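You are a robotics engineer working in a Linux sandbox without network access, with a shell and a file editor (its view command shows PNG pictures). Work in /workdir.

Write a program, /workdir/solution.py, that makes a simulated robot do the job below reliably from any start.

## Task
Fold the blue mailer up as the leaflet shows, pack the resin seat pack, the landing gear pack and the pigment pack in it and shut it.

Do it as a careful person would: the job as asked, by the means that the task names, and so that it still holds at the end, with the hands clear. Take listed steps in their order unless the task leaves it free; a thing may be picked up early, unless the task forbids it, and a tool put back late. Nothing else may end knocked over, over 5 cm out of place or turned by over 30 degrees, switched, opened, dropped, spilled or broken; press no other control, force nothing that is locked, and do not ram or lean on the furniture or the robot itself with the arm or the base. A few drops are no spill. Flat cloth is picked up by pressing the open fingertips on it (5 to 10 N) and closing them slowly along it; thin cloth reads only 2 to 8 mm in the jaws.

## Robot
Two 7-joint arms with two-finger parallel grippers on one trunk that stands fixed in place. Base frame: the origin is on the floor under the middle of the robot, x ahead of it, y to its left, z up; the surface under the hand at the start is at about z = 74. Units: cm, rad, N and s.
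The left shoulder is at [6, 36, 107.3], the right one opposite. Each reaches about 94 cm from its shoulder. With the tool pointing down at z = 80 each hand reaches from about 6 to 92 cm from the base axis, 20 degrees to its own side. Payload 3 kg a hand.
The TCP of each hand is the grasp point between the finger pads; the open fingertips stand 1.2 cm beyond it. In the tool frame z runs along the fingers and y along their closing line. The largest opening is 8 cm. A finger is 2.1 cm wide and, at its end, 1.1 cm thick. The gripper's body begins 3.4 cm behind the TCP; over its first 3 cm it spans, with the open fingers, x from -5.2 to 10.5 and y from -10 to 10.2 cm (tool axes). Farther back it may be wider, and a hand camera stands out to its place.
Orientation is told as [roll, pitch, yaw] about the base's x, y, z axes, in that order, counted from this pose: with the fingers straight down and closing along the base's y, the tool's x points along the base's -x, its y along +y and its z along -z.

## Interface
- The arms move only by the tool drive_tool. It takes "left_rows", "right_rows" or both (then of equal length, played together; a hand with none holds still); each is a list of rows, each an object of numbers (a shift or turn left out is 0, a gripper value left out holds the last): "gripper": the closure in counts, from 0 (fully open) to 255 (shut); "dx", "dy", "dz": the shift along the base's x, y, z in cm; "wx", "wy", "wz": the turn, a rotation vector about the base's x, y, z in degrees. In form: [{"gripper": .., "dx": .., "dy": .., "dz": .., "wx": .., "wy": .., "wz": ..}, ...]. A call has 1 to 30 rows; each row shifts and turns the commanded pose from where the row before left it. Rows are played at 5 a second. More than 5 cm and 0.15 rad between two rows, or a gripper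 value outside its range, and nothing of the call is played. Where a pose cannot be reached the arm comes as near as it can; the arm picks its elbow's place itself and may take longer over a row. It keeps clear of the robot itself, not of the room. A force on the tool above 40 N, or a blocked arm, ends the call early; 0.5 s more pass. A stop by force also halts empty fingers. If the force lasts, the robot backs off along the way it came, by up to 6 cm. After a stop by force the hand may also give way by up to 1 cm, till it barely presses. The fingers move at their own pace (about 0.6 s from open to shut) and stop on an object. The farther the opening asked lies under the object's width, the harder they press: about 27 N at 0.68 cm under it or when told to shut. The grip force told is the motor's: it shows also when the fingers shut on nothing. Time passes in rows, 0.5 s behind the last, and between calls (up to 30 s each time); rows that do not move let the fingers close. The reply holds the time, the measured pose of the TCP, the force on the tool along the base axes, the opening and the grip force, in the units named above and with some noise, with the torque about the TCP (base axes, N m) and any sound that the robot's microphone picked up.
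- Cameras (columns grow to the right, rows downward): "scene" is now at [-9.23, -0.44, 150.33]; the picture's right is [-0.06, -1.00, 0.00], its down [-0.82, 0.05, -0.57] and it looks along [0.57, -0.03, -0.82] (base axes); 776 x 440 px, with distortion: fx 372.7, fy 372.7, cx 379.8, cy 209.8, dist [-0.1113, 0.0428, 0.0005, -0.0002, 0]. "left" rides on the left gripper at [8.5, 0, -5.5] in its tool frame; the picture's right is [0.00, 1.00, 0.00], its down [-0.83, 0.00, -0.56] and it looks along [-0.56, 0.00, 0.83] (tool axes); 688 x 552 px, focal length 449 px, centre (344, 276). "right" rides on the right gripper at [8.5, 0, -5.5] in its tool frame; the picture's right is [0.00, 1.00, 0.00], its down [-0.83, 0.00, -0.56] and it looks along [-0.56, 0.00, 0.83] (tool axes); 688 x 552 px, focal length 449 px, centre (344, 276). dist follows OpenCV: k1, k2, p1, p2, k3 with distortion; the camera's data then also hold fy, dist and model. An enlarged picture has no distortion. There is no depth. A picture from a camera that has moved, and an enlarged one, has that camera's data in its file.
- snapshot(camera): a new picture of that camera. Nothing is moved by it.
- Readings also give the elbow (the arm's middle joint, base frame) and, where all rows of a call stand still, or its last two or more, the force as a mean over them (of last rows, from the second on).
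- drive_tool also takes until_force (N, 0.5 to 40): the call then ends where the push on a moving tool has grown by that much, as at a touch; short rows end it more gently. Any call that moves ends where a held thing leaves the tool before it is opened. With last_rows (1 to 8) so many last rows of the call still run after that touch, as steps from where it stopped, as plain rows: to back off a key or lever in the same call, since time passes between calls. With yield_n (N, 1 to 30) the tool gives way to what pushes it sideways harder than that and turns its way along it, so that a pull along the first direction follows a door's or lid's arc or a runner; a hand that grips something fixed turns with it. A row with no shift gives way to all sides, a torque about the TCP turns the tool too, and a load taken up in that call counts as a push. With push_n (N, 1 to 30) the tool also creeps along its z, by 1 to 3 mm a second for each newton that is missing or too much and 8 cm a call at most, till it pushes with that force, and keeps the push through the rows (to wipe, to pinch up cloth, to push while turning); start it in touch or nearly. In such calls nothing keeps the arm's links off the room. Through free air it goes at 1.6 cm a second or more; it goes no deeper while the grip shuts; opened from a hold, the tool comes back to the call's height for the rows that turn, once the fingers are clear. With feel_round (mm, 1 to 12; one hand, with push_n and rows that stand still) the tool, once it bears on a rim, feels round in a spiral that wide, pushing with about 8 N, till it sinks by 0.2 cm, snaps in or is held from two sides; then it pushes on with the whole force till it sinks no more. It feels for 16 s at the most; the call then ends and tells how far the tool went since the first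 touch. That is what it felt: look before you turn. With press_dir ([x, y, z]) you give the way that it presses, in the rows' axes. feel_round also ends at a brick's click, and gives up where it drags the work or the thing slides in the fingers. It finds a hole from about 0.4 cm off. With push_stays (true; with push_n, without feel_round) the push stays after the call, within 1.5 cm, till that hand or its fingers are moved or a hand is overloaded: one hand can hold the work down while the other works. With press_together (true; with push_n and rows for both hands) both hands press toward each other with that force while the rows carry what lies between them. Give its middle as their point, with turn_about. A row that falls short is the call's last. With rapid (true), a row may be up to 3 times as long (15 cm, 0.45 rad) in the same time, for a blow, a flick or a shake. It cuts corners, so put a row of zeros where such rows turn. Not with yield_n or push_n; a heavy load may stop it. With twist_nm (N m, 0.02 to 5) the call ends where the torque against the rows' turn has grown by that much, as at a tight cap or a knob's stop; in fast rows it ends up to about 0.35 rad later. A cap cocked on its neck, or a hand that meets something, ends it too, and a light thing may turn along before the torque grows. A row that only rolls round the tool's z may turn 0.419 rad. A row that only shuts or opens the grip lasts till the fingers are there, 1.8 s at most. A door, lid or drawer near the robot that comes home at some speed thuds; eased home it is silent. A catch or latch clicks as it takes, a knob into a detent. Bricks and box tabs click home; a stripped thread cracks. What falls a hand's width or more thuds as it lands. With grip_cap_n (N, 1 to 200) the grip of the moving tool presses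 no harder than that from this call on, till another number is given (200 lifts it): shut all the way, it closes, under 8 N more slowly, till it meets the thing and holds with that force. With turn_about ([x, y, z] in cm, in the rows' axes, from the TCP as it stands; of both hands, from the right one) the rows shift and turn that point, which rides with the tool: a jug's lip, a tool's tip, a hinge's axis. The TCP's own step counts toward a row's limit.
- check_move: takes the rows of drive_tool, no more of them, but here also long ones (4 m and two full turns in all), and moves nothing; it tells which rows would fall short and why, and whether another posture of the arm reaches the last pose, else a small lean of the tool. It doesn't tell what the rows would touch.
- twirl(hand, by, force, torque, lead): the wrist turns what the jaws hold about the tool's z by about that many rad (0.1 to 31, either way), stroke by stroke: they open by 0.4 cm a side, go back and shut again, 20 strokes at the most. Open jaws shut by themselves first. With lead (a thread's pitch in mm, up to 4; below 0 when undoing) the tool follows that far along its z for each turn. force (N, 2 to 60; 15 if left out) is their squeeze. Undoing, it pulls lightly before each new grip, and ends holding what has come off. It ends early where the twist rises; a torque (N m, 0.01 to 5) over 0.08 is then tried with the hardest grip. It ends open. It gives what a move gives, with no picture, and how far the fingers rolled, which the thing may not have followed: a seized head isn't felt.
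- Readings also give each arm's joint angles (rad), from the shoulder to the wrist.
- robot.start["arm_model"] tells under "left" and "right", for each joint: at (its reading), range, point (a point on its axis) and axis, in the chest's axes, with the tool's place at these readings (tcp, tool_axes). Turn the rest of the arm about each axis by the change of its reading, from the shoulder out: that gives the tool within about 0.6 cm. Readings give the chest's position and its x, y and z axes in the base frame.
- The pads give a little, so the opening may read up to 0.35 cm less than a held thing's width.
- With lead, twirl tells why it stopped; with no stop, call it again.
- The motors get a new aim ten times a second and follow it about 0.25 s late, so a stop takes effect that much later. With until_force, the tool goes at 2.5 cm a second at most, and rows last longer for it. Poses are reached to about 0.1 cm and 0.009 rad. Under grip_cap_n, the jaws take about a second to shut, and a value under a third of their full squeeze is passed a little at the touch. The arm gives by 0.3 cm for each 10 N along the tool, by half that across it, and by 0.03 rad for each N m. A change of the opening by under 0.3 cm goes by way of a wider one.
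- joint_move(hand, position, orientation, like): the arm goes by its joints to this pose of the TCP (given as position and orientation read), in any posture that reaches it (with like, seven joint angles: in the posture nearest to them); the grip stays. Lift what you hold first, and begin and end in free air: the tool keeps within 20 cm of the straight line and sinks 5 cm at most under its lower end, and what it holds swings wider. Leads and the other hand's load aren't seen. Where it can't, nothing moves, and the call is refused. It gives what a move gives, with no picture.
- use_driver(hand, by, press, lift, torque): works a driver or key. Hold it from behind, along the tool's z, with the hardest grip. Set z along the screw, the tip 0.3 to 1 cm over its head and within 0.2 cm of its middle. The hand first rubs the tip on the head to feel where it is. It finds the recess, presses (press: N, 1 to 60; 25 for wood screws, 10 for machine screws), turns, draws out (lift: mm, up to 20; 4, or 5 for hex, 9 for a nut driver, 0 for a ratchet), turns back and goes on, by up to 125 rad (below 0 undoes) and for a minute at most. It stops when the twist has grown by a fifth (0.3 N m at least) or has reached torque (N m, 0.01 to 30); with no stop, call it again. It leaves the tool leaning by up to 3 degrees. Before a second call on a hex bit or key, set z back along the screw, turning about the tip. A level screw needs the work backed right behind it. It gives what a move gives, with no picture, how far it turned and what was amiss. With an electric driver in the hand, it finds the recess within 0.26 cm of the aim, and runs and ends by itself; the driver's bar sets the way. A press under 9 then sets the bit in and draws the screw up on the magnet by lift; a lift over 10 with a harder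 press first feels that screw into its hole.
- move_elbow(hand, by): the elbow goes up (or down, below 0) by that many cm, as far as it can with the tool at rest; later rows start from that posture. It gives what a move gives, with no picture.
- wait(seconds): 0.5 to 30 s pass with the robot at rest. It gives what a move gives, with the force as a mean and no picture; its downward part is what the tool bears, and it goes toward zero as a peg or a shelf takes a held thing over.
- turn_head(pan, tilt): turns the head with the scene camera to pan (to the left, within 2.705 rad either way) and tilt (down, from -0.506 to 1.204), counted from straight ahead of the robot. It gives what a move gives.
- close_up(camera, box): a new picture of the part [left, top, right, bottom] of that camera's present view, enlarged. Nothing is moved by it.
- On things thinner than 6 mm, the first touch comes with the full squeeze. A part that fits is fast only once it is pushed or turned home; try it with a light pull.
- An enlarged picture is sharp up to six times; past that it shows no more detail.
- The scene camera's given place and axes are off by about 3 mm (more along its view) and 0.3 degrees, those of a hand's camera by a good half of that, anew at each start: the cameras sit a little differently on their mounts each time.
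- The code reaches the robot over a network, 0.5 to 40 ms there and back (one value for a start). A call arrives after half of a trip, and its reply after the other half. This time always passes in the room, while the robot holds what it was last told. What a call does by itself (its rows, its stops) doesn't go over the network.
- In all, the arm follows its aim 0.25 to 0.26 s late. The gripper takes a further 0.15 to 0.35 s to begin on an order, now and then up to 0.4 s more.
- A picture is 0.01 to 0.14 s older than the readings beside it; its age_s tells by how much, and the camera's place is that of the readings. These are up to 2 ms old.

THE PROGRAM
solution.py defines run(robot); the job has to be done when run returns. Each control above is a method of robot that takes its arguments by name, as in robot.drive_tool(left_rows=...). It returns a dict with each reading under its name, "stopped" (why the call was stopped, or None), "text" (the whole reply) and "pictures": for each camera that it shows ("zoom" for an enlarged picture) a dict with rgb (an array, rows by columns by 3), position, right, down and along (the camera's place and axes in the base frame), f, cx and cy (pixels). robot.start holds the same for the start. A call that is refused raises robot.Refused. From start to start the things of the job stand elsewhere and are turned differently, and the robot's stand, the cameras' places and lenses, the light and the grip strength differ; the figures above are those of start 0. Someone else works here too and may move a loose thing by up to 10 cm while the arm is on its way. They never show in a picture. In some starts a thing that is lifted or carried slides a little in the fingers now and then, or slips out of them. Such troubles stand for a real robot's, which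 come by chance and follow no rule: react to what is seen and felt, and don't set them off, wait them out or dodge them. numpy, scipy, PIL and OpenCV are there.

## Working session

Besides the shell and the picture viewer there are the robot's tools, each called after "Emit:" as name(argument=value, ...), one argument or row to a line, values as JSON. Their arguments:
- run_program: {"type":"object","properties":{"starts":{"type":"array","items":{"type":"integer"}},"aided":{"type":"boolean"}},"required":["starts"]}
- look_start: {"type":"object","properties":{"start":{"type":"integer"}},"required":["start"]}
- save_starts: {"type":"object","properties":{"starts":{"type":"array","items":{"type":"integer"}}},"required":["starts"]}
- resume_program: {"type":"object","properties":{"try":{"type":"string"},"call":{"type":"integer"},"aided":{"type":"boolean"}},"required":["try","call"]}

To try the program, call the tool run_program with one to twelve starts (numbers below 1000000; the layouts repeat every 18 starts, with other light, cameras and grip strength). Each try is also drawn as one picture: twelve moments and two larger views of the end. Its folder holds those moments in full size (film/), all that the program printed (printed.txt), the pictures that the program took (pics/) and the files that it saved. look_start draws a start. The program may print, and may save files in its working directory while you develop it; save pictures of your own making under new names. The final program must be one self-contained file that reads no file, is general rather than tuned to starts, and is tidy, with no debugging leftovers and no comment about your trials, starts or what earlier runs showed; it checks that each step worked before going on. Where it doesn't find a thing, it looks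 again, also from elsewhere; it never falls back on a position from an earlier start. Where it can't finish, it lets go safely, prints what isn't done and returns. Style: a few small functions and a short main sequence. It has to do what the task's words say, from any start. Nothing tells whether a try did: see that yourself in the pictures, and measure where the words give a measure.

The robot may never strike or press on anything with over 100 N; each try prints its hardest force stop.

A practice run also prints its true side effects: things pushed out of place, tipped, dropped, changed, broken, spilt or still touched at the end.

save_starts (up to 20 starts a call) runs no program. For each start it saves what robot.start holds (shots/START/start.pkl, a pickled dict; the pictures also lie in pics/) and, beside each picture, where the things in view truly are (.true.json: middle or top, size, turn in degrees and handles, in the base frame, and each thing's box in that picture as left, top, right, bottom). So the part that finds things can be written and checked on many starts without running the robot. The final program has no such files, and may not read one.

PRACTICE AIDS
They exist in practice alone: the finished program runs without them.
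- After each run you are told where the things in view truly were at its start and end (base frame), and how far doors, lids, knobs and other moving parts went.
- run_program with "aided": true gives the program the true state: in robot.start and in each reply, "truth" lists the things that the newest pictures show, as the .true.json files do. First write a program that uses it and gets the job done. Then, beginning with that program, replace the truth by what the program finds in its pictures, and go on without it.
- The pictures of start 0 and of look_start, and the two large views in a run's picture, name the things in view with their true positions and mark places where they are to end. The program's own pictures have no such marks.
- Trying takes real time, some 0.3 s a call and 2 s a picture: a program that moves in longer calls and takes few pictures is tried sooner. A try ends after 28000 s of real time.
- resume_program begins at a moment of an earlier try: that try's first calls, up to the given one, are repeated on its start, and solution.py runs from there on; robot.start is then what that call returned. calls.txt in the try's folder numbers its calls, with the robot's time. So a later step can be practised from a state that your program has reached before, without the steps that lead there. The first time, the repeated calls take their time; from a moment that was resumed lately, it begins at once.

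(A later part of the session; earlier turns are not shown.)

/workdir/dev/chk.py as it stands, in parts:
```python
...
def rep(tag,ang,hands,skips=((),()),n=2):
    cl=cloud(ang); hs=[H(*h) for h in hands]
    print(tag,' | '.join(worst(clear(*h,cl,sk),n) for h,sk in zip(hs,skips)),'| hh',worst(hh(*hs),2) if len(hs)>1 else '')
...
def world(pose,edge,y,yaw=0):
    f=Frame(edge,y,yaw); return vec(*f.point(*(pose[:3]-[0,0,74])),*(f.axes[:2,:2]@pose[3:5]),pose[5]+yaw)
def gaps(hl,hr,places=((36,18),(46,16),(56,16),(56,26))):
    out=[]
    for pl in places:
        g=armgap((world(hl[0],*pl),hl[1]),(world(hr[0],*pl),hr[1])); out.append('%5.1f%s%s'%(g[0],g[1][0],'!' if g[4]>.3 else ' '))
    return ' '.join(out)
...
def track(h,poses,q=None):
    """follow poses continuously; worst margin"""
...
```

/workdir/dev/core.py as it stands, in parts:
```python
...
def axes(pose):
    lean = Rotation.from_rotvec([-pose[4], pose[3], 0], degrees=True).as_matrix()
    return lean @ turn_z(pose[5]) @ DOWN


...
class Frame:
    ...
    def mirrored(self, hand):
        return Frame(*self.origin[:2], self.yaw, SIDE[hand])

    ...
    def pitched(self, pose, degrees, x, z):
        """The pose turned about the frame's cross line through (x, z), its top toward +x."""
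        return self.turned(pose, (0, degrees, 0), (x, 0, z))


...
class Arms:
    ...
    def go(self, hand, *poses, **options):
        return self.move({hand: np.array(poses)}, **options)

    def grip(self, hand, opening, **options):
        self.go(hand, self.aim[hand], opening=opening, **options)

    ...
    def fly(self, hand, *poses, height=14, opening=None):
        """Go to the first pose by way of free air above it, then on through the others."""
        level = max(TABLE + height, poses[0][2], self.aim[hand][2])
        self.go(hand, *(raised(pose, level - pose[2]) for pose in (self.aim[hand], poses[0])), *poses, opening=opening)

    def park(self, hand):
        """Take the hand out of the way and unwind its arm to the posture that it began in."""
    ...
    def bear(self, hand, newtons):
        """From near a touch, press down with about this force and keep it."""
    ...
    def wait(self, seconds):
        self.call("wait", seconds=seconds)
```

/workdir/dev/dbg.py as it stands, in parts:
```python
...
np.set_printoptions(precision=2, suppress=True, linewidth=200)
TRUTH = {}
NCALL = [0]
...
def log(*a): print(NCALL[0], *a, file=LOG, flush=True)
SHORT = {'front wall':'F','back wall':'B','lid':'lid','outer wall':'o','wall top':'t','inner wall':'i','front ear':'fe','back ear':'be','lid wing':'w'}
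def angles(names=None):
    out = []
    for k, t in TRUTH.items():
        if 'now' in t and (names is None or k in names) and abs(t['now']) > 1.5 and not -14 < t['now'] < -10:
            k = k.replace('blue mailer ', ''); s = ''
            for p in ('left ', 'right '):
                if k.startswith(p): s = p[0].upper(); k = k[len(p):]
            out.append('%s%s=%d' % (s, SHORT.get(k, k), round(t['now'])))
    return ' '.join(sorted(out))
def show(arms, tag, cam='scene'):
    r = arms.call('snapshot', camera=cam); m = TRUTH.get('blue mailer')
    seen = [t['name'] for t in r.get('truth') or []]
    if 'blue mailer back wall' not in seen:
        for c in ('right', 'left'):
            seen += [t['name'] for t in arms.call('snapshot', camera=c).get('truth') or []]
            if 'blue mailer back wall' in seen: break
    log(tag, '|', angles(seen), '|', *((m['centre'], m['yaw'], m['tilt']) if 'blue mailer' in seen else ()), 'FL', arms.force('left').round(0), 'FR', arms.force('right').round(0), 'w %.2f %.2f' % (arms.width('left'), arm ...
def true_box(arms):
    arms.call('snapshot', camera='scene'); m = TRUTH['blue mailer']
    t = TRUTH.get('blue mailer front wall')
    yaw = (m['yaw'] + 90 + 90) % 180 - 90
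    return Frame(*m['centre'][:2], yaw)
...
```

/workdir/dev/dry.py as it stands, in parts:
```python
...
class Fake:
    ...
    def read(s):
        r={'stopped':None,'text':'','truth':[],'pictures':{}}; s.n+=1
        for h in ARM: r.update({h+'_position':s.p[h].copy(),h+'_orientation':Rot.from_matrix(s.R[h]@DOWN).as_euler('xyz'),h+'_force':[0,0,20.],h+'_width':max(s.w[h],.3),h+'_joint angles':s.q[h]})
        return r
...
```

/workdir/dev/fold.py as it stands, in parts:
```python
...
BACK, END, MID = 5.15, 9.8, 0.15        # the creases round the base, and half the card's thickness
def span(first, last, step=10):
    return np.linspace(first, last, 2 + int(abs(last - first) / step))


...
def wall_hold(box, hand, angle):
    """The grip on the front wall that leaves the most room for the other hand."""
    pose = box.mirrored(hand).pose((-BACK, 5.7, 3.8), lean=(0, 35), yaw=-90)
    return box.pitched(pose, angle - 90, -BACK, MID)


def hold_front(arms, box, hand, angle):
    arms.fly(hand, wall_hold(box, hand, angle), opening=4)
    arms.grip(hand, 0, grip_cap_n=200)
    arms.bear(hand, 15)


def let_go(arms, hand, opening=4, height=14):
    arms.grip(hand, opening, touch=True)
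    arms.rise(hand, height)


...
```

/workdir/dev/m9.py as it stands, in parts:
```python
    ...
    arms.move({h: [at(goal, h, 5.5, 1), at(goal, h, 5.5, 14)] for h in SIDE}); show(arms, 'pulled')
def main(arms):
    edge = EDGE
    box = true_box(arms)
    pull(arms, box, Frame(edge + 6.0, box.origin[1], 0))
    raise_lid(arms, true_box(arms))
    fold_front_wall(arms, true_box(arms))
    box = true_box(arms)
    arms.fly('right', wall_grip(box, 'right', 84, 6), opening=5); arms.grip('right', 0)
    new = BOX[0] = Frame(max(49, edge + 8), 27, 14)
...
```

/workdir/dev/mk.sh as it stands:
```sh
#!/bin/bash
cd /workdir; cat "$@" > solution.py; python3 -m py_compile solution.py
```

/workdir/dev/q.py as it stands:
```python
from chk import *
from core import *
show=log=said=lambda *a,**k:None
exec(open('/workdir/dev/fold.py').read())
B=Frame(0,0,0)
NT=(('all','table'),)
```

```bash
cd /workdir; d=$(ls -d runs/*|tail -1); cat $d/log.txt | cut -c1-200; tail -1 $d/calls.txt | cut -c1-80
```

```text
17 pulled |  | [45.2, 16.6, 74.2] -90.0 0 FL [ 0.  0. -0.] FR [ 0. -0.  0.] w 0.01 0.00
27 held | F=-2 | [45.3, 16.8, 74.2] -90.0 0 FL [0. 0. 0.] FR [-6. -6. 22.] w 0.01 6.57
29 rocked | F=-6 | [45.1, 16.8, 75.2] -90.0 10 FL [-0. -0.  0.] FR [-3.  1.  4.] w 0.01 6.64
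31 under | F=-6 Lw=-3 | [45.1, 16.7, 75.2] -91.0 10 FL [2. 1. 0.] FR [-2.  1.  2.] w 0.01 6.64
33 down | B=9 F=-2 lid=7 | [45.3, 16.7, 74.2] -91.0 0 FL [ 0.  1. -2.] FR [-4. -5. 20.] w 0.01 6.62
36 lid up | B=89 F=-2 lid=9 tuck flap=2 | [45.4, 16.6, 74.2] -92.0 0 FL [ 0.  1. -1.] FR [-2. -5. 19.] w 0.01 6.63
38 lid rest | B=46 F=-2 | [45.4, 16.7, 74.2] -92.0 0 FL [ 0. -1.  0.] FR [-1. -4. 18.] w 0.01 6.63
49 held | B=46 | [45.4, 16.5, 74.1] -91.0 0 FL [-7.  1. 26.] FR [-1. -0. -1.] w 0.01 8.01
52 1 [-5.2  3.2  8.3]
53 2 [-6.9  1.4 10.7]
55 front over | B=45 F=145 Lfe=-24 Rfe=-24 | [45.7, 16.4, 74.1] -90.0 0 FL [ 0. -2. 24.] FR [-4.  1.  9.] w 0.01 8.01
57 front back | B=45 F=86 | [45.7, 16.4, 74.1] -90.0 0 FL [-1. -2. 25.] FR [ 0.  1. -0.] w 0.01 8.01
71 carried | B=44 F=84 | [49.0, 27.0, 74.1] -76.0 0 FL [ 1. -0.  0.] FR [0. 1. 0.] w 0.01 3.97
83 behind | B=44 F=84 | [49.0, 27.0, 74.2] -76.0 0 FL [ 1. -0.  0.] FR [-7. -5. 24.] w 0.01 6.38
85 back132 | B=127 F=84 lid=7 | [48.9, 27.0, 74.2] -76.0 0 FL [0. 2. 0.] FR [-6. -5. 24.] w 0.01 6.38
87 slid | B=131 F=84 | [48.9, 27.0, 74.1] -76.0 0 FL [ 1. -0.  3.] FR [-6. -4. 24.] w 0.01 6.38
88 1 [2.  1.4 3.6]
89 2 [0.4 2.4 6.4]
90 3 [3.8 3.  7. ]
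91 4 [6.  3.5 7.2]
92 5 [ 3.7  3.3 14.7]
94 pressed | B=149 F=84 Lbe=-30 Rbe=-30 | [48.9, 27.0, 74.1] -76.0 0 FL [ 0.  2. 12.] FR [-5. -4. 24.] w 0.01 6.38
96 back rest | B=89 F=84 Rbe=-14 | [48.9, 27.0, 74.2] -76.0 0 FL [-1. -0.  0.] FR [-6. -4. 24.] w 0.01 6.38
104 be start | Lbe=-14 Rbe=-14 | [48.9, 27.1, 74.2] -76.0 0 FL [ 0.  0. -0.] FR [-4. -4. 24.] w 7.98 6.38
106 be170 | B=61 F=84 Lbe=172 | [49.0, 27.1, 74.2] -76.0 0 FL [-1. -0.  0.] FR [-4. -2. 23.] w 0.94 6.38
112 be out | Lbe=102 | [49.0, 27.1, 74.2] -76.0 0 FL [-0. -1. -1.] FR [-5. -2. 22.] w 7.87 6.38
123 ear150 | B=69 F=86 Lbe=102 Lfe=152 | [49.1, 27.1, 74.2] -76.0 0 FL [-0.  1. -0.] FR [-2.  0. 12.] w 5.00 0.28
127 ear pinched | B=69 F=86 Lbe=102 Lfe=172 | [48.9, 27.1, 74.2] -75.0 0 FL [ 3.  1. -0.] FR [-3. -1. 13.] w 0.69 0.28
130 ears | B=69 F=86 Lbe=102 Lfe=101 | [49.1, 27.1, 74.2] -76.0 0 FL [ 0.  0. -0.] FR [-2. -0. 12.] w 4.99 0.28 L j4 0.14
134 lid pushed | B=90 F=86 lid=7 tuck flap=8 | [48.9, 27.1, 74.2] -75.0 1 FL [3. 2. 1.] FR [-5. -3. 12.] w 0.03 0.28
136 lid stands | B=89 F=86 Lfe=101 | [49.1, 27.1, 74.2] -76.0 0 FL [ 1.  1. -0.] FR [-1.  0. 10.] w 0.03 0.28
137 ready | B=89 F=86 Lfe=101 | [49.1, 27.1, 74.2] -76.0 0 FL [ 1.  1. -0.] FR [-1.  0. 10.] w 0.03 0.28
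141 lifted | B=87 F=80 Ro=4 | [49.1, 26.9, 76.7] -76.0 10 FL [-0.  0. -0.] FR [-0. -1.  0.] w 0.03 0.27
144 down | B=86 F=86 Lfe=101 Li=5 Lo=11 Lt=6 | [49.1, 27.0, 74.2] -77.0 0 FL [ 0.  1. -1.] FR [-4. -2. 11.] w 0.03 0.28
148 side87 | B=86 F=86 Lbe=102 Lfe=101 Li=6 Lo=83 Lt=7 | [49.1, 27.0, 74.2] -76.0 0 FL [ 1.  1. -0.] FR [-1.  0. 10.] w 0.03 0.28
150 turned | B=83 F=86 Lbe=102 Lfe=101 Li=5 Lo=85 Lt=6 Rfe=-10 | [49.1, 27.0, 74.2] -76.0 0 FL [-1.  0. -0.] FR [-0.  1.  9.] w 0.03 0.28
154 rolled | B=84 F=90 Lbe=94 Lfe=96 Li=58 Lo=90 Lt=90 Rfe=-10 | [49.1, 27.1, 74.1] -76.0 0 FL [ 0. -1.  1.] FR [ 2. -0.  6.] w 4.36 0.28
157 pinch | B=84 F=90 Lbe=90 Lfe=90 Li=111 Lo=90 Lt=69 Rfe=-10 | [49.0, 27.1, 74.1] -76.0 0 FL [1. 6. 3.] FR [ 0. -2.  8.] w 0.87 0.28
160 HEARD click
163 borne | B=84 F=90 Lbe=90 Lfe=90 Li=92 Lo=90 Lt=89 Rfe=-10 | [49.0, 27.1, 74.1] -76.0 0 FL [-5.  5. 21.] FR [ 0. -1.  8.] w 0.95 0.28
166 shut | B=84 F=90 Lbe=90 Lfe=90 Li=91 Lo=90 Lt=88 Rfe=-10 | [49.1, 27.1, 74.2] -76.0 0 FL [-0. -1. -1.] FR [-0.  0.  8.] w 3.01 0.28
182 be start | F=90 Lbe=90 Lfe=89 Li=91 Lo=90 Lt=88 | [49.1, 27.1, 74.2] -76.0 0 FL [-1. -1. 14.] FR [0. 0. 0.] w 0.29 7.97
184 be170 | B=83 F=90 Lbe=90 Lfe=89 Li=91 Lo=90 Lt=88 Rbe=162 Rfe=-10 | [49.3, 27.3, 74.1] -75.0 0 FL [ 1. -2. 13.] FR [-4.  1.  0.] w 0.29 0.93
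188 be out | B=82 F=90 Lbe=90 Lfe=90 Li=96 Lo=90 Lt=83 Rfe=-10 | [49.2, 27.2, 74.2] -76.0 0 FL [ 1. -0. 12.] FR [-1. -0. -0.] w 0.29 8.00
191 ear150 | B=83 F=90 Lbe=90 Lfe=89 Li=96 Lo=90 Lt=83 Rbe=96 Rfe=156 | [49.2, 27.2, 74.2] -76.0 0 FL [-0. -1. 13.] FR [ 1.  0. -0.] w 0.29 4.96
195 ear pinched | B=83 F=89 Lbe=90 Lfe=89 Li=96 Lo=90 Lt=83 Rbe=96 Rfe=172 | [49.0, 27.0, 74.2] -77.0 1 FL [-6. -2. 13.] FR [4. 1. 0.] w 0.32 0.71
198 ears | B=83 F=90 Lbe=90 Lfe=89 Li=96 Lo=90 Lt=83 Rbe=96 Rfe=101 | [49.1, 27.1, 74.2] -76.0 0 FL [-0.  0. 14.] FR [ 0. -1.  0.] w 0.29 5.02
203 lifted | B=83 F=90 Lbe=90 Lfe=89 Li=96 Lo=90 Lt=83 | [49.0, 27.5, 75.9] -76.0 8 FL [ 1.  0. -1.] FR [1. 0. 0.] w 0.29 0.00
206 down | B=83 F=90 Lbe=90 Lfe=89 Li=96 Lo=90 Lt=83 Rfe=101 Ri=5 Ro=10 Rt=6 | [49.1, 27.3, 74.2] -76.0 0 FL [ 0.  1. 12.] FR [ 1. -0. -0.] w 0.29 0.00
209 side87 | B=83 F=90 Lbe=90 Lfe=89 Li=96 Lo=90 Lt=83 Rbe=96 Rfe=101 Ri=6 Ro=81 Rt=7 | [49.1, 27.3, 74.2] -76.0 0 FL [-1.  0. 11.] FR [ 0. -1. -1.] w 0.29 0.00
211 turned | B=83 F=90 Lo=90 Rbe=96 Rfe=101 Ri=5 Ro=84 | [49.1, 27.3, 74.1] -76.0 0 FL [-1.  1. 10.] FR [ 0. -1.  1.] w 0.29 0.00
214 rolled | B=83 F=90 Lo=90 Rbe=93 Rfe=95 Ri=65 Ro=90 | [49.1, 27.3, 74.1] -76.0 0 FL [ 0.  1. 10.] FR [1. 1. 1.] w 0.29 4.44
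217 pinch | B=83 F=90 Lo=90 Rbe=90 Rfe=90 Ri=109 Ro=90 | [49.1, 27.1, 74.1] -76.0 0 FL [ 1. -1. 10.] FR [-1.  0.  3.] w 0.29 0.88
221 HEARD click
224 borne | B=83 F=90 Lo=90 Rbe=90 Rfe=90 Ri=95 Ro=90 | [49.2, 27.2, 74.1] -76.0 0 FL [ 3. -0.  9.] FR [-1. -3. 19.] w 0.29 0.94
227 shut | B=83 F=90 Lo=90 Rbe=89 Rfe=90 Ri=94 Ro=90 Rt=85 | [49.1, 27.2, 74.1] -76.0 0 FL [ 0. -2.  9.] FR [ 1.  0. -0.] w 0.29 3.04
230 formed | B=83 F=90 Li=96 Lo=90 Lt=83 Rbe=89 Rfe=90 Ri=94 Ro=90 Rt=85 | [49.1, 27.2, 74.1] -76.0 0 FL [-1. -1. -1.] FR [0. 1. 0.] w 3.98 3.04 L j4 0.24
230 392.0 s snapshot
```

```bash
cd /workdir
cat > dev/lid.py <<'E'


# ---------------------------------------------------------------- the lid

LID_TOP, FLAP, PALM = 15.85, 5.15, (0, 0, -3.74)


def fold_flap(arms, box, tilt):
    """Buckle the flap under the palm, which also keeps the box still; then pinch it against the lid."""
    def at(ahead, up, lean=0, tip=PALM):
        pose = box.pitched(box.pose((BACK - ahead, 0, LID_TOP + up), yaw=90, tip=tip), -lean, BACK, LID_TOP)
        return box.pitched(pose, tilt, BACK, MID)

    arms.fly("right", at(0, FLAP + 6), at(0, FLAP + 0.5), opening=5, height=28); show(arms, 'over flap')
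    arms.bear("right", 7); show(arms, 'on flap')
    arms.grip("right", 0, grip_cap_n=200)
    arms.go("right", *(at(0, FLAP - 0.3, lean) for lean in span(0, 32)), step=1); show(arms, 'flap bent')
    arms.grip("right", 8, touch=True); show(arms, 'opened')
    arms.go("right", at(2.4, 4.0), step=1); show(arms, 'palm')
    arms.go("right", at(2.4, 0.6), step=0.6); show(arms, 'palm down')
    arms.go("right", at(2.4, 0.6, 28), step=1); show(arms, 'palm leant')
    arms.go("right", at(2.4, 0.6), at(2.4, 9), step=2); show(arms, 'flap half')
    corner = (0, 2.5, 1.2)
    arms.go("right", at(1.2, 3.5, tip=(0, 0, 1.2)), opening=5)
    arms.go("right", at(1.0, 0, tip=(0, 0, 1.2)), step=0.7); show(arms, 'flap 90')
    arms.go("right", at(0.6, -3, tip=(0, 0, 1.2)), step=0.7); show(arms, 'flap 130')
    arms.go("right", at(0.3, -3.3, tip=(0, 0, 1.2)), step=0.1, opening=(5, 1), touch=True)
    arms.grip("right", 0, touch=True); arms.wait(8); show(arms, 'flap pinched')
    arms.grip("right", 5, touch=True)
    arms.go("right", at(1.5, 1, tip=(0, 0, 1.2)), at(1.5, 6, tip=(0, 0, 1.2)), step=1.5); show(arms, 'flap free')
E
cat > dev/t.py <<'E'
def main(arms):
    arms.park('left')
    box = true_box(arms)
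    fold_flap(arms, box, 7)
E
dev/mk.sh dev/core.py dev/dbg.py dev/fold.py dev/lid.py dev/t.py
python3 - <<'E'
s=open('/workdir/dev/dbg.py').read()
s=s.replace("    return ' '.join(sorted(out))","    return ' '.join(sorted(o for o in out if not (QUIET[0] and o[:2] in ('Lb','Lf','Li','Lo','Rb','Rf','Ri','Ro') and 84 < float(o.split('=')[1]) < 98)))").replace("TRUTH = {}","TRUTH = {}; QUIET = [False]").replace("'lid wing':'w'","'lid wing':'w','tuck flap':'flap'")
open('/workdir/dev/dbg.py','w').write(s)
E
sed -i "s/^def main(arms):/def main(arms):\n    QUIET[0] = True/" dev/t.py; dev/mk.sh dev/core.py dev/dbg.py dev/fold.py dev/lid.py dev/t.py
```

```text
(no output)
```

Emit:
resume_program(
  try="072_start13",
  call=230,
  aided=true,
)

```text
start 13: the program ran to its end; ended at 404 s after 5 calls; force stops 0; side effects: none; picture: runs/073_start13/film.png
truly, at the start (base frame, cm): blue mailer middle [53.3, 16.5, 74.1], turned -83.0 degrees; resin seat pack middle [51.8, -32.4, 75.2], turned 169.0 degrees; blue mailer inside top [53.7, 16.5, 74.3], turned -83.0 degrees; landing gear pack middle [52.7, -25.3, 75.2], turned 172.0 degrees; pigment pack middle [53.7, -18.2, 75.2], turned 175.0 degrees; spares tray middle [52.7, -25.3, 74.4], turned 172.0 degrees; blue mailer left outer wall middle [51.7, 29.1, 74.1], turned to -0.0 degrees (shut 90.0, open 0.0); blue mailer front wall middle [45.4, 15.4, 74.1], turned to 0.0 degrees (shut 90.0, open 0.0); blue mailer left front ear middle [44.0, 27.1, 74.1], turned to -0.0 degrees (shut 90.0, open 0.0); blue mailer left wall top middle [51.3, 32.3, 74.1], turned to -0.0 degrees (shut 90.0, open 0.0); blue mailer left back ear middle [59.7, 29.1, 74.1], turned to 0.0 degrees (shut 90.0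, open 0.0); blue mailer back wall middle [61.3, 17.5, 74.1], turned to -0.0 degrees (shut 90.0, open 0.0); blue mailer left inner wall middle [50.9, 35.5, 74.1], turned to -0.0 degrees (shut 90.0, open 0.0); blue mailer right inner wall middle [55.8, -2.5, 74.1], turned to -0.0 degrees (shut 90.0, open 0.0); blue mailer right front ear middle [47.0, 3.8, 74.1], turned to -0.0 degrees (shut 90.0, open 0.0); blue mailer right outer wall middle [55.0, 3.8, 74.1], turned to -0.0 degrees (shut 90.0, open 0.0)
truly, at the end (base frame, cm): blue mailer middle [49.1, 27.1, 74.1], turned -76.0 degrees; resin seat pack middle [51.8, -32.4, 75.2], turned 169.0 degrees; blue mailer inside top [49.5, 27.2, 74.3], turned -76.0 degrees; landing gear pack middle [52.7, -25.3, 75.2], turned 172.0 degrees; pigment pack middle [53.7, -18.2, 75.2], turned 175.0 degrees; blue mailer tuck flap middle [56.4, 29.0, 92.3], turned to 1.3 degrees (shut 90.0, open 0.0); blue mailer lid middle [55.5, 28.7, 84.9], turned to -1.2 degrees (shut 90.0, open 0.0); blue mailer right lid wing middle [58.1, 18.2, 84.9], turned to -1.1 degrees (shut 90.0, open 0.0); blue mailer left lid wing middle [52.9, 39.2, 84.9], turned to -1.0 degrees (shut 90.0, open 0.0); blue mailer right wall top middle [51.5, 17.9, 80.0], turned to 86.2 degrees (shut 90.0, open 0.0); blue mailer back wall middle [54.5, 28.5, 77.0], turned to 83.3 degrees (shut 90.0, open 0.0); blue mailer right back ear middle [54.6, 18.7, 77.2], turned to 89.4 degrees (shut 90.0, open 0.0); blue mailer right inner wall middle [51.4, 18.3, 77.2], turned to 93.1 degrees (shut 90.0, open 0.0); blue mailer right outer wall middle [51.5, 17.6, 77.1], turned to 89.5 degrees (shut 90.0, open 0.0); blue mailer left wall top middle [46.8, 36.4, 80.0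], turned to 84.9 degrees (shut 90.0, open 0.0); blue mailer right front ear middle [48.6, 17.2, 76.9], turned to 89.4 degrees (shut 90.0, open 0.0)
truly, parts that move: blue mailer left outer wall turns from 90 (shut) to 0 (open) degrees: -0 at the start, -0.1 to 90.4 on the way, 89.5 at the end; blue mailer front wall turns from 90 (shut) to 0 (open) degrees: 0 at the start, -5.5 to 144.4 on the way, 89.9 at the end; blue mailer left front ear turns from 90 (shut) to 0 (open) degrees: -0 at the start, -22.4 to 172 on the way, 89.4 at the end; blue mailer left wall top turns from 90 (shut) to 0 (open) degrees: -0 at the start, -0 to 90.7 on the way, 84.9 at the end; blue mailer left back ear turns from 90 (shut) to 0 (open) degrees: 0 at the start, -28.5 to 172 on the way, 89.7 at the end; blue mailer back wall turns from 90 (shut) to 0 (open) degrees: -0 at the start, -1.4 to 148.3 on the way, 83.3 at the end; blue mailer left inner wall turns from 90 (shut) to 0 (open) degrees: -0 at the start, -0 to 110.4 on the way, 94.3 at the end; blue mailer right inner wall turns from 90 (shut) to 0 (open) degrees: -0 at the start, -0 to 110.8 on the way, 93.1 at the end
```

```bash
cd /workdir; d=$(ls -d runs/*|tail -1); cat $d/log.txt | cut -c1-300; tail -1 $d/calls.txt | cut -c1-80
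```

```text
5 FAILED the right hand fell short of its pose [ -1.8  -4.7  10.4  -2.6  -0.7 -37.7]
5 ['right hand out of reach, approached as far as the arm can: row 12 (row 12: the arm would meet the other arm; short by 1.2 cm and 0.14 rad)', "right joints allow a turn about the tool's z of: [0.175, -3.491]"] [1.415, 0.792, -1.901, 2.403, 0.808, 1.201, -0.974] [0.52, 1.194, 1.175, 0.646, -0.979,
235 404.0 s drive_tool
```

```bash
cd /workdir; sed -i 's/"right"/"left"/g; s/yaw=90, tip=tip/yaw=-90, tip=tip/; /corner = /d' dev/lid.py
cat > dev/t.py <<'E'
def main(arms):
    QUIET[0] = True
    arms.park('right')
    box = true_box(arms)
    arms.go('left', box.pose((-6, 10, 24), yaw=-90))
    fold_flap(arms, box, 7)
E
dev/mk.sh dev/core.py dev/dbg.py dev/fold.py dev/lid.py dev/t.py
```

```text
(no output)
```

Emit:
resume_program(
  try="072_start13",
  call=230,
  aided=true,
)

```text
start 13: the program ran to its end; ended at 425 s after 29 calls; force stops 1, the hardest at 48 N; side effects: mailer flap is still touched; picture: runs/074_start13/film.png
truly, at the start (base frame, cm): blue mailer middle [53.3, 16.5, 74.1], turned -83.0 degrees; resin seat pack middle [51.8, -32.4, 75.2], turned 169.0 degrees; blue mailer inside top [53.7, 16.5, 74.3], turned -83.0 degrees; landing gear pack middle [52.7, -25.3, 75.2], turned 172.0 degrees; pigment pack middle [53.7, -18.2, 75.2], turned 175.0 degrees; spares tray middle [52.7, -25.3, 74.4], turned 172.0 degrees; blue mailer left outer wall middle [51.7, 29.1, 74.1], turned to -0.0 degrees (shut 90.0, open 0.0); blue mailer front wall middle [45.4, 15.4, 74.1], turned to 0.0 degrees (shut 90.0, open 0.0); blue mailer left front ear middle [44.0, 27.1, 74.1], turned to -0.0 degrees (shut 90.0, open 0.0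); blue mailer left wall top middle [51.3, 32.3, 74.1], turned to -0.0 degrees (shut 90.0, open 0.0); blue mailer left back ear middle [59.7, 29.1, 74.1], turned to 0.0 degrees (shut 90.0, open 0.0); blue mailer back wall middle [61.3, 17.5, 74.1], turned to -0.0 degrees (shut 90.0, open 0.0); blue mailer left inner wall middle [50.9, 35.5, 74.1], turned to -0.0 degrees (shut 90.0, open 0.0); blue mailer right inner wall middle [55.8, -2.5, 74.1], turned to -0.0 degrees (shut 90.0, open 0.0); blue mailer right front ear middle [47.0, 3.8, 74.1], turned to -0.0 degrees (shut 90.0, open 0.0); blue mailer right outer wall middle [55.0, 3.8, 74.1], turned to -0.0 degrees (shut 90.0, open 0.0)
truly, at the end (base frame, cm): blue mailer middle [51.2, 27.9, 74.2], turned -76.0 degrees; resin seat pack middle [51.8, -32.4, 75.2], turned 169.0 degrees; blue mailer inside top [51.6, 28.0, 74.3], turned -76.0 degrees; landing gear pack middle [52.7, -25.3, 75.2], turned 172.0 degrees; pigment pack middle [53.7, -18.2, 75.2], turned 175.0 degrees; blue mailer tuck flap middle [55.6, 29.0, 91.6], turned to 53.0 degrees (shut 90.0, open 0.0); blue mailer lid middle [57.1, 29.4, 84.9], turned to 0.0 degrees (shut 90.0, open 0.0); blue mailer right lid wing middle [59.8, 18.9, 84.9], turned to -1.1 degrees (shut 90.0, open 0.0); blue mailer left lid wing middle [54.4, 39.9, 84.9], turned to -1.0 degrees (shut 90.0, open 0.0); blue mailer back wall middle [56.4, 29.2, 77.1], turned to 85.1 degrees (shut 90.0, open 0.0); blue mailer right wall top middle [53.5, 18.7, 80.0], turned to 86.1 degrees (shut 90.0, open 0.0); blue mailer left wall top middle [48.8, 37.1, 80.0], turned to 84.9 degrees (shut 90.0, open 0.0); blue mailer right back ear middle [56.6, 19.5, 77.1], turned to 89.4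 degrees (shut 90.0, open 0.0); blue mailer right inner wall middle [53.4, 19.0, 77.2], turned to 93.1 degrees (shut 90.0, open 0.0); blue mailer front wall middle [46.2, 26.6, 77.0], turned to 89.9 degrees (shut 90.0, open 0.0); blue mailer right outer wall middle [53.6, 18.3, 77.1], turned to 89.5 degrees (shut 90.0, open 0.0)
truly, parts that move: blue mailer left outer wall turns from 90 (shut) to 0 (open) degrees: -0 at the start, -0 to 89.5 on the way, 89.5 at the end; blue mailer front wall turns from 90 (shut) to 0 (open) degrees: 0 at the start, 0 to 89.9 on the way, 89.9 at the end; blue mailer left front ear turns from 90 (shut) to 0 (open) degrees: -0 at the start, -0 to 89.4 on the way, 89.4 at the end; blue mailer left wall top turns from 90 (shut) to 0 (open) degrees: -0 at the start, -0 to 84.9 on the way, 84.9 at the end; blue mailer left back ear turns from 90 (shut) to 0 (open) degrees: 0 at the start, 0 to 0 on the way, 0 at the end; blue mailer back wall turns from 90 (shut) to 0 (open) degrees: -0 at the start, -0 to 85.1 on the way, 85.1 at the end; blue mailer left inner wall turns from 90 (shut) to 0 (open) degrees: -0 at the start, -0 to 94.3 on the way, 94.3 at the end; blue mailer right inner wall turns from 90 (shut) to 0 (open) degrees: -0 at the start, -0 to 93.1 on the way, 93.1 at the end
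```

```bash
cd /workdir; d=$(ls -d runs/*|tail -1); cat $d/log.txt | cut -c1-300; tail -1 $d/calls.txt | cut -c1-80
```

```text
7 over flap | B=83 Lt=85 Rt=86 | [49.1, 27.1, 74.1] -76.0 0 FL [ 1.  0. -0.] FR [-0. -0. -0.] w 4.97 3.04
12 on flap | B=83 Lt=85 Rt=86 | [49.1, 27.1, 74.2] -76.0 0 FL [-0.  2.  6.] FR [-0.  0. -0.] w 4.97 3.04
15 flap bent | B=83 F=90 Lt=85 Rt=86 flap=30 lid=8 | [49.2, 27.0, 74.7] -75.0 6 FL [ 0.  0. 15.] FR [ 0. -0. -0.] w 0.23 3.04
17 opened | B=83 F=90 Lt=85 Rt=86 flap=21 lid=4 | [49.6, 27.2, 74.2] -75.0 0 FL [-0.  0.  6.] FR [-0. -1. -0.] w 8.00 3.04
19 palm | B=83 F=90 Lt=85 Rt=86 flap=39 lid=6 | [49.6, 27.2, 74.7] -75.0 6 FL [ 0. -0.  8.] FR [0. 1. 0.] w 8.00 3.04
21 palm down | B=83 F=90 Lt=85 Rt=86 flap=88 lid=6 | [49.7, 27.2, 74.8] -75.0 8 FL [0. 2. 4.] FR [-0. -0. -0.] w 8.00 3.04
23 palm leant | B=83 F=90 Lt=85 Rt=86 flap=108 lid=5 | [50.2, 27.4, 74.6] -75.0 5 FL [-0. -1.  3.] FR [0. 0. 1.] w 8.00 3.04
25 flap half | B=85 F=90 Lt=85 Rt=86 flap=54 | [51.2, 27.9, 74.1] -76.0 0 FL [ 0. -1.  1.] FR [-1. -0.  0.] w 8.00 3.04
28 flap 90 | B=85 F=90 Lt=85 Rt=86 flap=54 | [51.2, 27.9, 74.2] -76.0 0 FL [0. 0. 3.] FR [0. 0. 1.] w 5.00 3.04
29 FAILED a move was stopped: stopped in row 5 (left hand): the force on the tool passed its limit at 48 N (the readings are from after the stop); the commanded pose is now the measured one
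29 ["left joints allow a turn about the tool's z of: [2.443, -3.316]", 'stops so far: 1, the hardest at 48 N', 'stopped in row 5 (left hand): the force on the tool passed its limit at 48 N (the readings are from after the stop); the commanded pose is now the measured one'] [0.082, 0.152, 0.058, 2.32
259 424.8 s drive_tool
```

```bash
cd /workdir; cat > dev/lid.py <<'E'


# ---------------------------------------------------------------- the lid

LID_HINGE, LID_TOP, FLAP, WING, PALM = 5.95, 15.85, 5.15, 8.7, (0, 0, -3.74)


def flap_pose(box, tilt, ahead, up, lean=0, tip=(0, 0, 1.2)):
    pose = box.pitched(box.pose((BACK - ahead, 4, LID_TOP + up), yaw=-90, tip=tip), -lean, BACK, LID_TOP)
    return box.pitched(pose, tilt, BACK, MID)


def fold_flap(arms, box, tilt):
    """Start the flap's crease between the fingers, buckle it under the palm and pinch it against the lid."""
    def palm(*place):
        return flap_pose(box, tilt, *place, tip=PALM)

    def tips(*place):
        return flap_pose(box, tilt, *place)

    arms.fly("left", palm(0, FLAP + 6), palm(0, FLAP + 0.3), opening=5, height=28); show(arms, 'over flap')
    arms.grip("left", 0, grip_cap_n=200)
    arms.go("left", *(palm(0, FLAP, lean) for lean in span(0, 32)), step=1); show(arms, 'flap bent')
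    arms.grip("left", 8, touch=True); show(arms, 'opened')
    arms.go("left", palm(2.4, 4.0), palm(2.4, 0.7), palm(2.4, 0.7, 28), step=0.8); show(arms, 'palm leant')
    arms.go("left", palm(2.4, 0.7), palm(2.4, 9), step=2); show(arms, 'flap half')
    arms.go("left", tips(1.2, 3.8), opening=5)
    arms.go("left", tips(1.0, 0), step=0.7); show(arms, 'flap 90')
    arms.go("left", tips(0.6, -3), step=0.7); show(arms, 'flap 130')
    arms.go("left", tips(0.3, -3.3), step=0.1, opening=(5, 1), touch=True)
    arms.grip("left", 0, touch=True); arms.wait(8); show(arms, 'flap pinched')
    arms.grip("left", 5, touch=True)
    arms.go("left", tips(1.5, 1), tips(1.5, 6), step=1.5); show(arms, 'flap free')


def wing_pose(box, hand, tilt, ahead, out, opening):
    """The front finger's tip so far ahead of the lid and out from the wing's crease."""
    pose = box.mirrored(hand).pose((BACK - ahead, WING + out, 10.8), (0, 72), 90, tip=(0, -opening / 2, 1.2))
    return box.pitched(pose, tilt, BACK, MID)
E
cat > /tmp/a.py <<'E'
import sys; sys.path.insert(0,'/workdir/dev')
from q import *
exec(open('/workdir/dev/lid.py').read())
st=dict(front=90,back=83,**{k+s:90 for k in('fear','bear','outer','top','inner') for s in 'LR'})
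hold=(wall_hold(B,'right',90),.3)
for n,p,w,f in (('p0',flap_pose(B,7,0,5.15,0,PALM),.3,0),('p32',flap_pose(B,7,0,5.15,32,PALM),.3,32),('down',flap_pose(B,7,2.4,.7,0,PALM),8,85),('leant',flap_pose(B,7,2.4,.7,28,PALM),8,110),('pinch',flap_pose(B,7,.3,-3.3),1,170)):
    rep(n,dict(st,flap=f),[(p,w),hold],[(('f','flap'),('body','flap'),('f','lid')),(('f','front'),)],2); print('   ',gaps((p,w),hold,[(x,27,14) for x in (47,58)]),track('left',[world(p,x,27,14) for x in (47,58)]))
p=wing_pose(B,'left',0,3,0,4); print(axes(p).round(2), p-[0,0,74,0,0,0])
for a,o,w,ang in ((-2,3.5,0,0),(1,3.5,0,30),(3,2,0,60),(3.5,.2,0,90),(3.5,.2,5,90),(3,-3,5,135),(.6,-3.3,1,172)):
    p=wing_pose(B,'left',7,a,o,w)
    rep('%s %s'%(a,o),dict(st,flap=103,wingL=ang),[(p,w),hold],[(),(('f','front'),)],4); print('   ',gaps((p,w),hold,[(x,27,14) for x in (47,58)]),track('left',[world(p,x,27,14) for x in (47,58)]),'R',track('right',[world(wing_pose(B,'right',7,a,o,w),x,27,14) for x in (47,58)]))
E
python3 /tmp/a.py
```

```text
p0 fp/wingL 3.7 fm/wingL 3.7 | body/topR 0.3 body/outerR 0.3 | hh fp/body 8.3 fm/body 8.3
      7.9a    9.6a  0.64(j4,q6 0.8) 1.04(j4,q6 0.9)
p32 fp/wingL 3.7 fm/wingL 3.7 | body/topR 0.3 body/outerR 0.3 | hh body/body 6.0 body/link7 7.9
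      8.1R    6.5a  0.37(j4,q6 0.1) 0.68(j4,q6 0.2)
down body/lid 0.2 body/wingL 2.0 | body/topR 0.3 body/outerR 0.3 | hh body/body 6.0 fm/body 7.0
      3.7a    5.5a  0.53(j4,q6 0.6) 0.92(j4,q6 0.8)
leant body/lid 0.2 body/wingL 1.9 | body/flap -0.0 body/topR 0.3 | hh body/body 3.9 body/link7 5.9
      9.1a    5.6a  0.42(j4,q6 0.0) 0.71(j4,q6 0.1)
pinch body/lid 1.1 body/wingL 2.8 | body/topR 0.3 body/outerR 0.3 | hh body/body 6.4 fm/body 7.9
      5.4a    7.2a  0.60(j4,q6 0.7) 1.00(j4,q6 0.8)
[[-0.   -1.    0.  ]
 [-0.31  0.   -0.95]
 [ 0.95 -0.   -0.31]] [ 0.15  9.84 11.17 -0.   72.   90.  ]
-2 3.5 fp/wingL -0.0 fm/wingL 1.8 body/wingL 2.4 fp/lid 2.5 | body/flap 0.2 body/topR 0.3 body/outerR 0.3 fm/topR 0.3 | hh fp/body 15.2 fm/body 15.3
     25.6R   26.1R  0.81(j4,q6 1.6) 1.01(j2,q6 1.6) R 0.79(j2,q6 0.9) 0.46(j2,q6 1.1)
1 3.5 fp/wingL -0.3 fm/wingL 0.5 fp/lid 2.5 fm/lid 2.5 | body/flap 0.2 body/topR 0.3 body/outerR 0.3 fm/topR 0.3 | hh fp/body 15.1 fm/body 15.1
     24.4R   25.0R  0.72(j4,q6 1.6) 1.04(j4,q6 1.6) R 0.87(j2,q6 0.9) 0.61(j2,q6 1.1)
3 2 fp/wingL -0.4 fm/wingL -0.1 fm/lid 2.0 fp/lid 2.8 | body/flap 0.2 body/topR 0.3 body/outerR 0.3 fm/topR 0.3 | hh fp/body 13.6 fm/body 13.7
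     22.4R   22.9R  0.64(j4,q6 1.5) 0.96(j4,q6 1.6) R 0.90(j2,q6 0.9) 0.67(j2,q6 1.0)
3.5 0.2 fm/wingL -0.2 fp/wingL -0.2 fm/lid 1.8 fp/flap 3.2 | body/flap 0.2 body/topR 0.3 body/outerR 0.3 fm/topR 0.3 | hh fp/body 12.0 fm/body 12.1
     20.7R   21.1R  0.61(j4,q6 1.5) 0.93(j4,q6 1.5) R 0.89(j2,q6 0.9) 0.66(j2,q6 1.0)
3.5 0.2 fm/wingL -0.2 fm/lid 1.8 fm/flap 3.2 fm/back 3.3 | body/flap 0.2 body/topR 0.3 body/outerR 0.3 fm/topR 0.3 | hh fp/body 11.7 fm/body 12.1
     20.0R   20.0R  0.54(j4,q6 1.5) 0.84(j4,q6 1.5) R 0.95(j2,q6 0.9) 0.74(j2,q6 1.0)
3 -3 fm/wingL -0.8 fm/lid 0.3 body/lid 0.5 body/wingL 0.6 | body/flap 0.2 body/topR 0.3 body/outerR 0.3 fm/topR 0.3 | hh fp/body 9.0 fm/body 9.3
     17.0R   17.0R  0.53(j4,q6 1.5) 0.84(j4,q6 1.5) R 0.90(j2,q6 0.8) 0.69(j2,q6 1.0)
0.6 -3.3 fm/wingL -0.8 fm/lid -0.8 body/lid 0.3 body/wingL 0.3 | body/flap 0.2 body/topR 0.3 body/outerR 0.3 fm/topR 0.3 | hh fp/body 9.0 fm/body 9.4
     18.5R   18.6R  0.66(j4,q6 1.5) 1.00(j4,q6 1.5) R 0.79(j2,q6 0.8) 0.52(j2,q6 1.0)
```

```bash
cd /workdir; sed -i 's/pose((-BACK, 5.7, 3.8), lean=(0, 35), yaw=-90)/pose((-BACK, 5.7, 4.4), lean=(0, 41), yaw=-90)/' dev/fold.py
sed -i 's|(0, 72), 90, tip=(0, -opening / 2, 1.2))|(0, 72), 90, tip=(0, opening / 2, 1.2))|' dev/lid.py
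cat >> dev/lid.py <<'E'


def fold_wing(arms, box, hand, tilt):
    """Push the wing round with shut fingers, then pinch it against the lid."""
    def at(*place):
        return wing_pose(box, hand, tilt, *place)

    arms.fly(hand, at(-3.2, 8, 0), at(-3.2, 3.2, 0), opening=0, height=26); show(arms, 'behind wing')
    arms.go(hand, at(0.5, 3.4, 0), at(2.6, 2.2, 0), at(3.4, 0.3, 0), step=1); show(arms, 'wing 90')
    arms.go(hand, at(3.4, 0.3, 5), step=0.4, opening=(0, 5), touch=True)
    arms.go(hand, at(3.0, -2.8, 5), step=1); show(arms, 'wing 135')
    arms.go(hand, at(0.8, -3.1, 1), step=0.15, opening=(5, 1), touch=True)
    arms.grip(hand, 0, touch=True); arms.wait(3); show(arms, 'wing pinched')
    arms.grip(hand, 5, touch=True)
    arms.go(hand, at(3.4, -1, 5), at(3.4, 5, 5), step=1.5); show(arms, 'wing free')
E
cat > dev/t.py <<'E'
def main(arms):
    QUIET[0] = True
    box = true_box(arms)
    arms.go('left', box.pose((-6, 14, 24), yaw=-90))
    arms.go('right', box.pose((-6, -18, 16), (0, -20), 45))
    hold_front(arms, box, 'right', 90)
    fold_flap(arms, box, 7)
    box = true_box(arms)
    arms.go('left', box.pose((4, 18, 26), (0, 20), 0))
    fold_wing(arms, box, 'left', 7)
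    let_go(arms, 'right'); arms.go('right', box.pose((-2, -22, 22), (0, -30), 0))
    arms.go('left', box.pose((-4, 22, 18), (0, 40), 0))
    hold_front(arms, box, 'left', 90)
    fold_wing(arms, box, 'right', 7)
    let_go(arms, 'left'); show(arms, 'lid ready')
E
dev/mk.sh dev/core.py dev/dbg.py dev/fold.py dev/lid.py dev/t.py
```

```text
(no output)
```

Emit:
resume_program(
  try="072_start13",
  call=230,
  aided=true,
)

```text
start 13: the program ran to its end; ended at 515 s after 76 calls; force stops 0; side effects: none; picture: runs/075_start13/film.png
truly, at the start (base frame, cm): blue mailer middle [53.3, 16.5, 74.1], turned -83.0 degrees; resin seat pack middle [51.8, -32.4, 75.2], turned 169.0 degrees; blue mailer inside top [53.7, 16.5, 74.3], turned -83.0 degrees; landing gear pack middle [52.7, -25.3, 75.2], turned 172.0 degrees; pigment pack middle [53.7, -18.2, 75.2], turned 175.0 degrees; spares tray middle [52.7, -25.3, 74.4], turned 172.0 degrees; blue mailer left outer wall middle [51.7, 29.1, 74.1], turned to -0.0 degrees (shut 90.0, open 0.0); blue mailer front wall middle [45.4, 15.4, 74.1], turned to 0.0 degrees (shut 90.0, open 0.0); blue mailer left front ear middle [44.0, 27.1, 74.1], turned to -0.0 degrees (shut 90.0, open 0.0); blue mailer left wall top middle [51.3, 32.3, 74.1], turned to -0.0 degrees (shut 90.0, open 0.0); blue mailer left back ear middle [59.7, 29.1, 74.1], turned to 0.0 degrees (shut 90.0, open 0.0); blue mailer back wall middle [61.3, 17.5, 74.1], turned to -0.0 degrees (shut 90.0, open 0.0); blue mailer left inner wall middle [50.9, 35.5, 74.1], turned to -0.0 degrees (shut 90.0, open 0.0); blue mailer right inner wall middle [55.8, -2.5, 74.1], turned to -0.0 degrees (shut 90.0, open 0.0); blue mailer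 right front ear middle [47.0, 3.8, 74.1], turned to -0.0 degrees (shut 90.0, open 0.0); blue mailer right outer wall middle [55.0, 3.8, 74.1], turned to -0.0 degrees (shut 90.0, open 0.0)
truly, at the end (base frame, cm): blue mailer middle [50.6, 26.9, 74.1], turned -83.0 degrees; resin seat pack middle [51.8, -32.4, 75.2], turned 169.0 degrees; blue mailer inside top [51.0, 26.9, 74.3], turned -83.0 degrees; landing gear pack middle [52.7, -25.3, 75.2], turned 172.0 degrees; pigment pack middle [53.7, -18.2, 75.2], turned 175.0 degrees; blue mailer right lid wing middle [57.0, 17.4, 85.1], turned to 43.9 degrees (shut 90.0, open 0.0); blue mailer right wall top middle [51.9, 17.4, 80.0], turned to 85.7 degrees (shut 90.0, open 0.0); blue mailer right back ear middle [55.1, 17.8, 77.2], turned to 89.6 degrees (shut 90.0, open 0.0); blue mailer right outer wall middle [51.9, 17.1, 77.1], turned to 89.5 degrees (shut 90.0, open 0.0); blue mailer right inner wall middle [51.8, 17.8, 77.2], turned to 93.6 degrees (shut 90.0, open 0.0); blue mailer left wall top middle [49.4, 36.3, 80.0], turned to 86.9 degrees (shut 90.0, open 0.0); blue mailer left lid wing middle [54.0, 35.7, 85.1], turned to 100.8 degrees (shut 90.0, open 0.0); blue mailer left front ear middle [46.5, 35.9, 76.9], turned to 89.4 degrees (shut 90.0, open 0.0); blue mailer front wall middle [45.5, 26.2, 77.0], turned to 89.1 degrees (shut 90.0, open 0.0); blue mailer left inner wall middle [49.5, 35.9, 77.2], turned to 92.3 degrees (shut 90.0, open 0.0); blue mailer left outer wall middle [49.4, 36.6, 77.1], turned to 89.5 degrees (shut 90.0, open 0.0)
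truly, parts that move: blue mailer left outer wall turns from 90 (shut) to 0 (open) degrees: -0 at the start, -0 to 89.5 on the way, 89.5 at the end; blue mailer front wall turns from 90 (shut) to 0 (open) degrees: 0 at the start, 0 to 90.3 on the way, 89.1 at the end; blue mailer left front ear turns from 90 (shut) to 0 (open) degrees: -0 at the start, -0 to 89.4 on the way, 89.4 at the end; blue mailer left wall top turns from 90 (shut) to 0 (open) degrees: -0 at the start, -0 to 88.9 on the way, 86.9 at the end; blue mailer left back ear turns from 90 (shut) to 0 (open) degrees: 0 at the start, 0 to 0 on the way, 0 at the end; blue mailer back wall turns from 90 (shut) to 0 (open) degrees: -0 at the start, -0 to 87 on the way, 83 at the end; blue mailer left inner wall turns from 90 (shut) to 0 (open) degrees: -0 at the start, -0 to 94.5 on the way, 92.3 at the end; blue mailer right inner wall turns from 90 (shut) to 0 (open) degrees: -0 at the start, -0 to 93.6 on the way, 93.6 at the end
```

```bash
cd /workdir; d=$(ls -d runs/*|tail -1); cat $d/log.txt | cut -c1-300; tail -1 $d/calls.txt | cut -c1-80
```

```text
10 over flap | B=83 F=90 Rt=86 | [49.2, 27.1, 74.1] -76.0 0 FL [-1. -0.  2.] FR [-0.  1. 13.] w 4.98 0.27
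13 flap bent | B=83 F=90 Rt=86 flap=31 | [49.3, 27.1, 74.1] -76.0 0 FL [ 1. -1. 11.] FR [-0.  1. 11.] w 0.24 0.27
15 opened | B=83 F=90 Rt=86 flap=21 lid=4 | [49.3, 27.1, 74.1] -76.0 0 FL [0. 0. 4.] FR [ 0.  0. 12.] w 7.96 0.27
17 palm leant | B=83 F=90 Lt=85 Rt=86 flap=114 | [49.3, 27.1, 74.1] -76.0 0 FL [-2.  1.  3.] FR [-0.  1. 12.] w 7.96 0.27
19 flap half | B=83 F=90 Rt=86 flap=57 | [49.3, 27.1, 74.2] -76.0 0 FL [-1.  1.  0.] FR [-0.  1. 10.] w 7.96 0.27
22 flap 90 | B=83 F=90 Lt=85 Rt=86 flap=94 lid=-3 | [49.3, 27.1, 74.1] -76.0 0 FL [-1. -1.  3.] FR [ 1.  1. 11.] w 4.96 0.27
24 flap 130 | B=83 F=90 Lt=85 Rt=86 flap=134 | [49.3, 27.1, 74.1] -76.0 0 FL [-1.  0.  3.] FR [ 0.  0. 10.] w 4.96 0.27
29 flap pinched | B=83 F=90 Lt=85 Rt=86 flap=172 lid=2 | [49.3, 27.1, 74.2] -76.0 0 FL [0. 1. 1.] FR [-0. -0. 12.] w 0.57 0.27
32 flap free | B=83 F=90 Rt=86 flap=104 | [49.3, 27.1, 74.2] -76.0 0 FL [-0.  0. -0.] FR [-2. -1. 12.] w 5.03 0.27
36 behind wing | B=83 F=90 Lt=85 Rt=86 | [49.3, 27.1, 74.2] -76.0 0 FL [ 0. -0.  1.] FR [-1. -2. 12.] w 0.00 0.27
40 wing 90 | B=87 F=90 Lt=85 Lw=89 Rt=86 flap=103 lid=2 | [49.3, 27.1, 74.2] -76.0 1 FL [ 2.  2. -0.] FR [-2. -4. 13.] w 0.00 0.27
43 wing 135 | B=83 F=90 Lt=85 Lw=133 flap=103 | [49.4, 27.1, 74.2] -77.0 0 FL [-1.  1. -1.] FR [-0.  1. 12.] w 4.99 0.27
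47 wing pinched | B=84 F=90 Lt=85 Lw=172 flap=103 | [49.3, 27.1, 74.2] -76.0 0 FL [-0.  4.  0.] FR [-2. -2. 12.] w 0.60 0.27
50 wing free | B=83 F=90 Lt=85 Lw=101 flap=103 | [49.4, 27.1, 74.2] -76.0 0 FL [0. 1. 0.] FR [-0. -2. 12.] w 5.00 0.27
61 behind wing | B=83 F=90 Lt=89 Lw=144 Rt=86 flap=104 lid=-2 | [49.6, 27.2, 74.2] -76.0 0 FL [-0. -2. 15.] FR [0. 1. 0.] w 0.29 0.01
63 wing 90 | B=85 F=90 Lt=89 Lw=158 Rt=86 Rw=92 flap=104 lid=3 | [49.5, 27.2, 74.2] -76.0 1 FL [-2. -1. 15.] FR [ 2. -3. -0.] w 0.29 0.01
66 wing 135 | B=83 F=89 Lt=88 Lw=139 Rt=86 Rw=76 flap=104 lid=-7 | [49.9, 27.5, 74.1] -74.0 0 FL [ 1.  1. 14.] FR [-4. -4.  8.] w 0.29 5.12
70 wing pinched | B=83 F=89 Lt=88 Lw=140 Rt=86 Rw=73 flap=104 lid=-6 | [49.9, 27.6, 74.1] -74.0 0 FL [ 2.  2. 14.] FR [-1. -5.  7.] w 0.29 4.13
73 wing free | B=83 F=89 Lt=88 Lw=144 Rt=86 Rw=44 flap=104 | [49.6, 27.3, 74.1] -76.0 0 FL [-1.  2. 15.] FR [-1.  0.  1.] w 0.27 4.97
76 lid ready | B=83 F=89 Lt=87 Lw=101 Rt=86 Rw=44 flap=101 | [50.6, 26.9, 74.1] -83.0 0 FL [ 0. -0. -0.] FR [-0.  0.  0.] w 3.97 4.97
306 514.7 s snapshot
```

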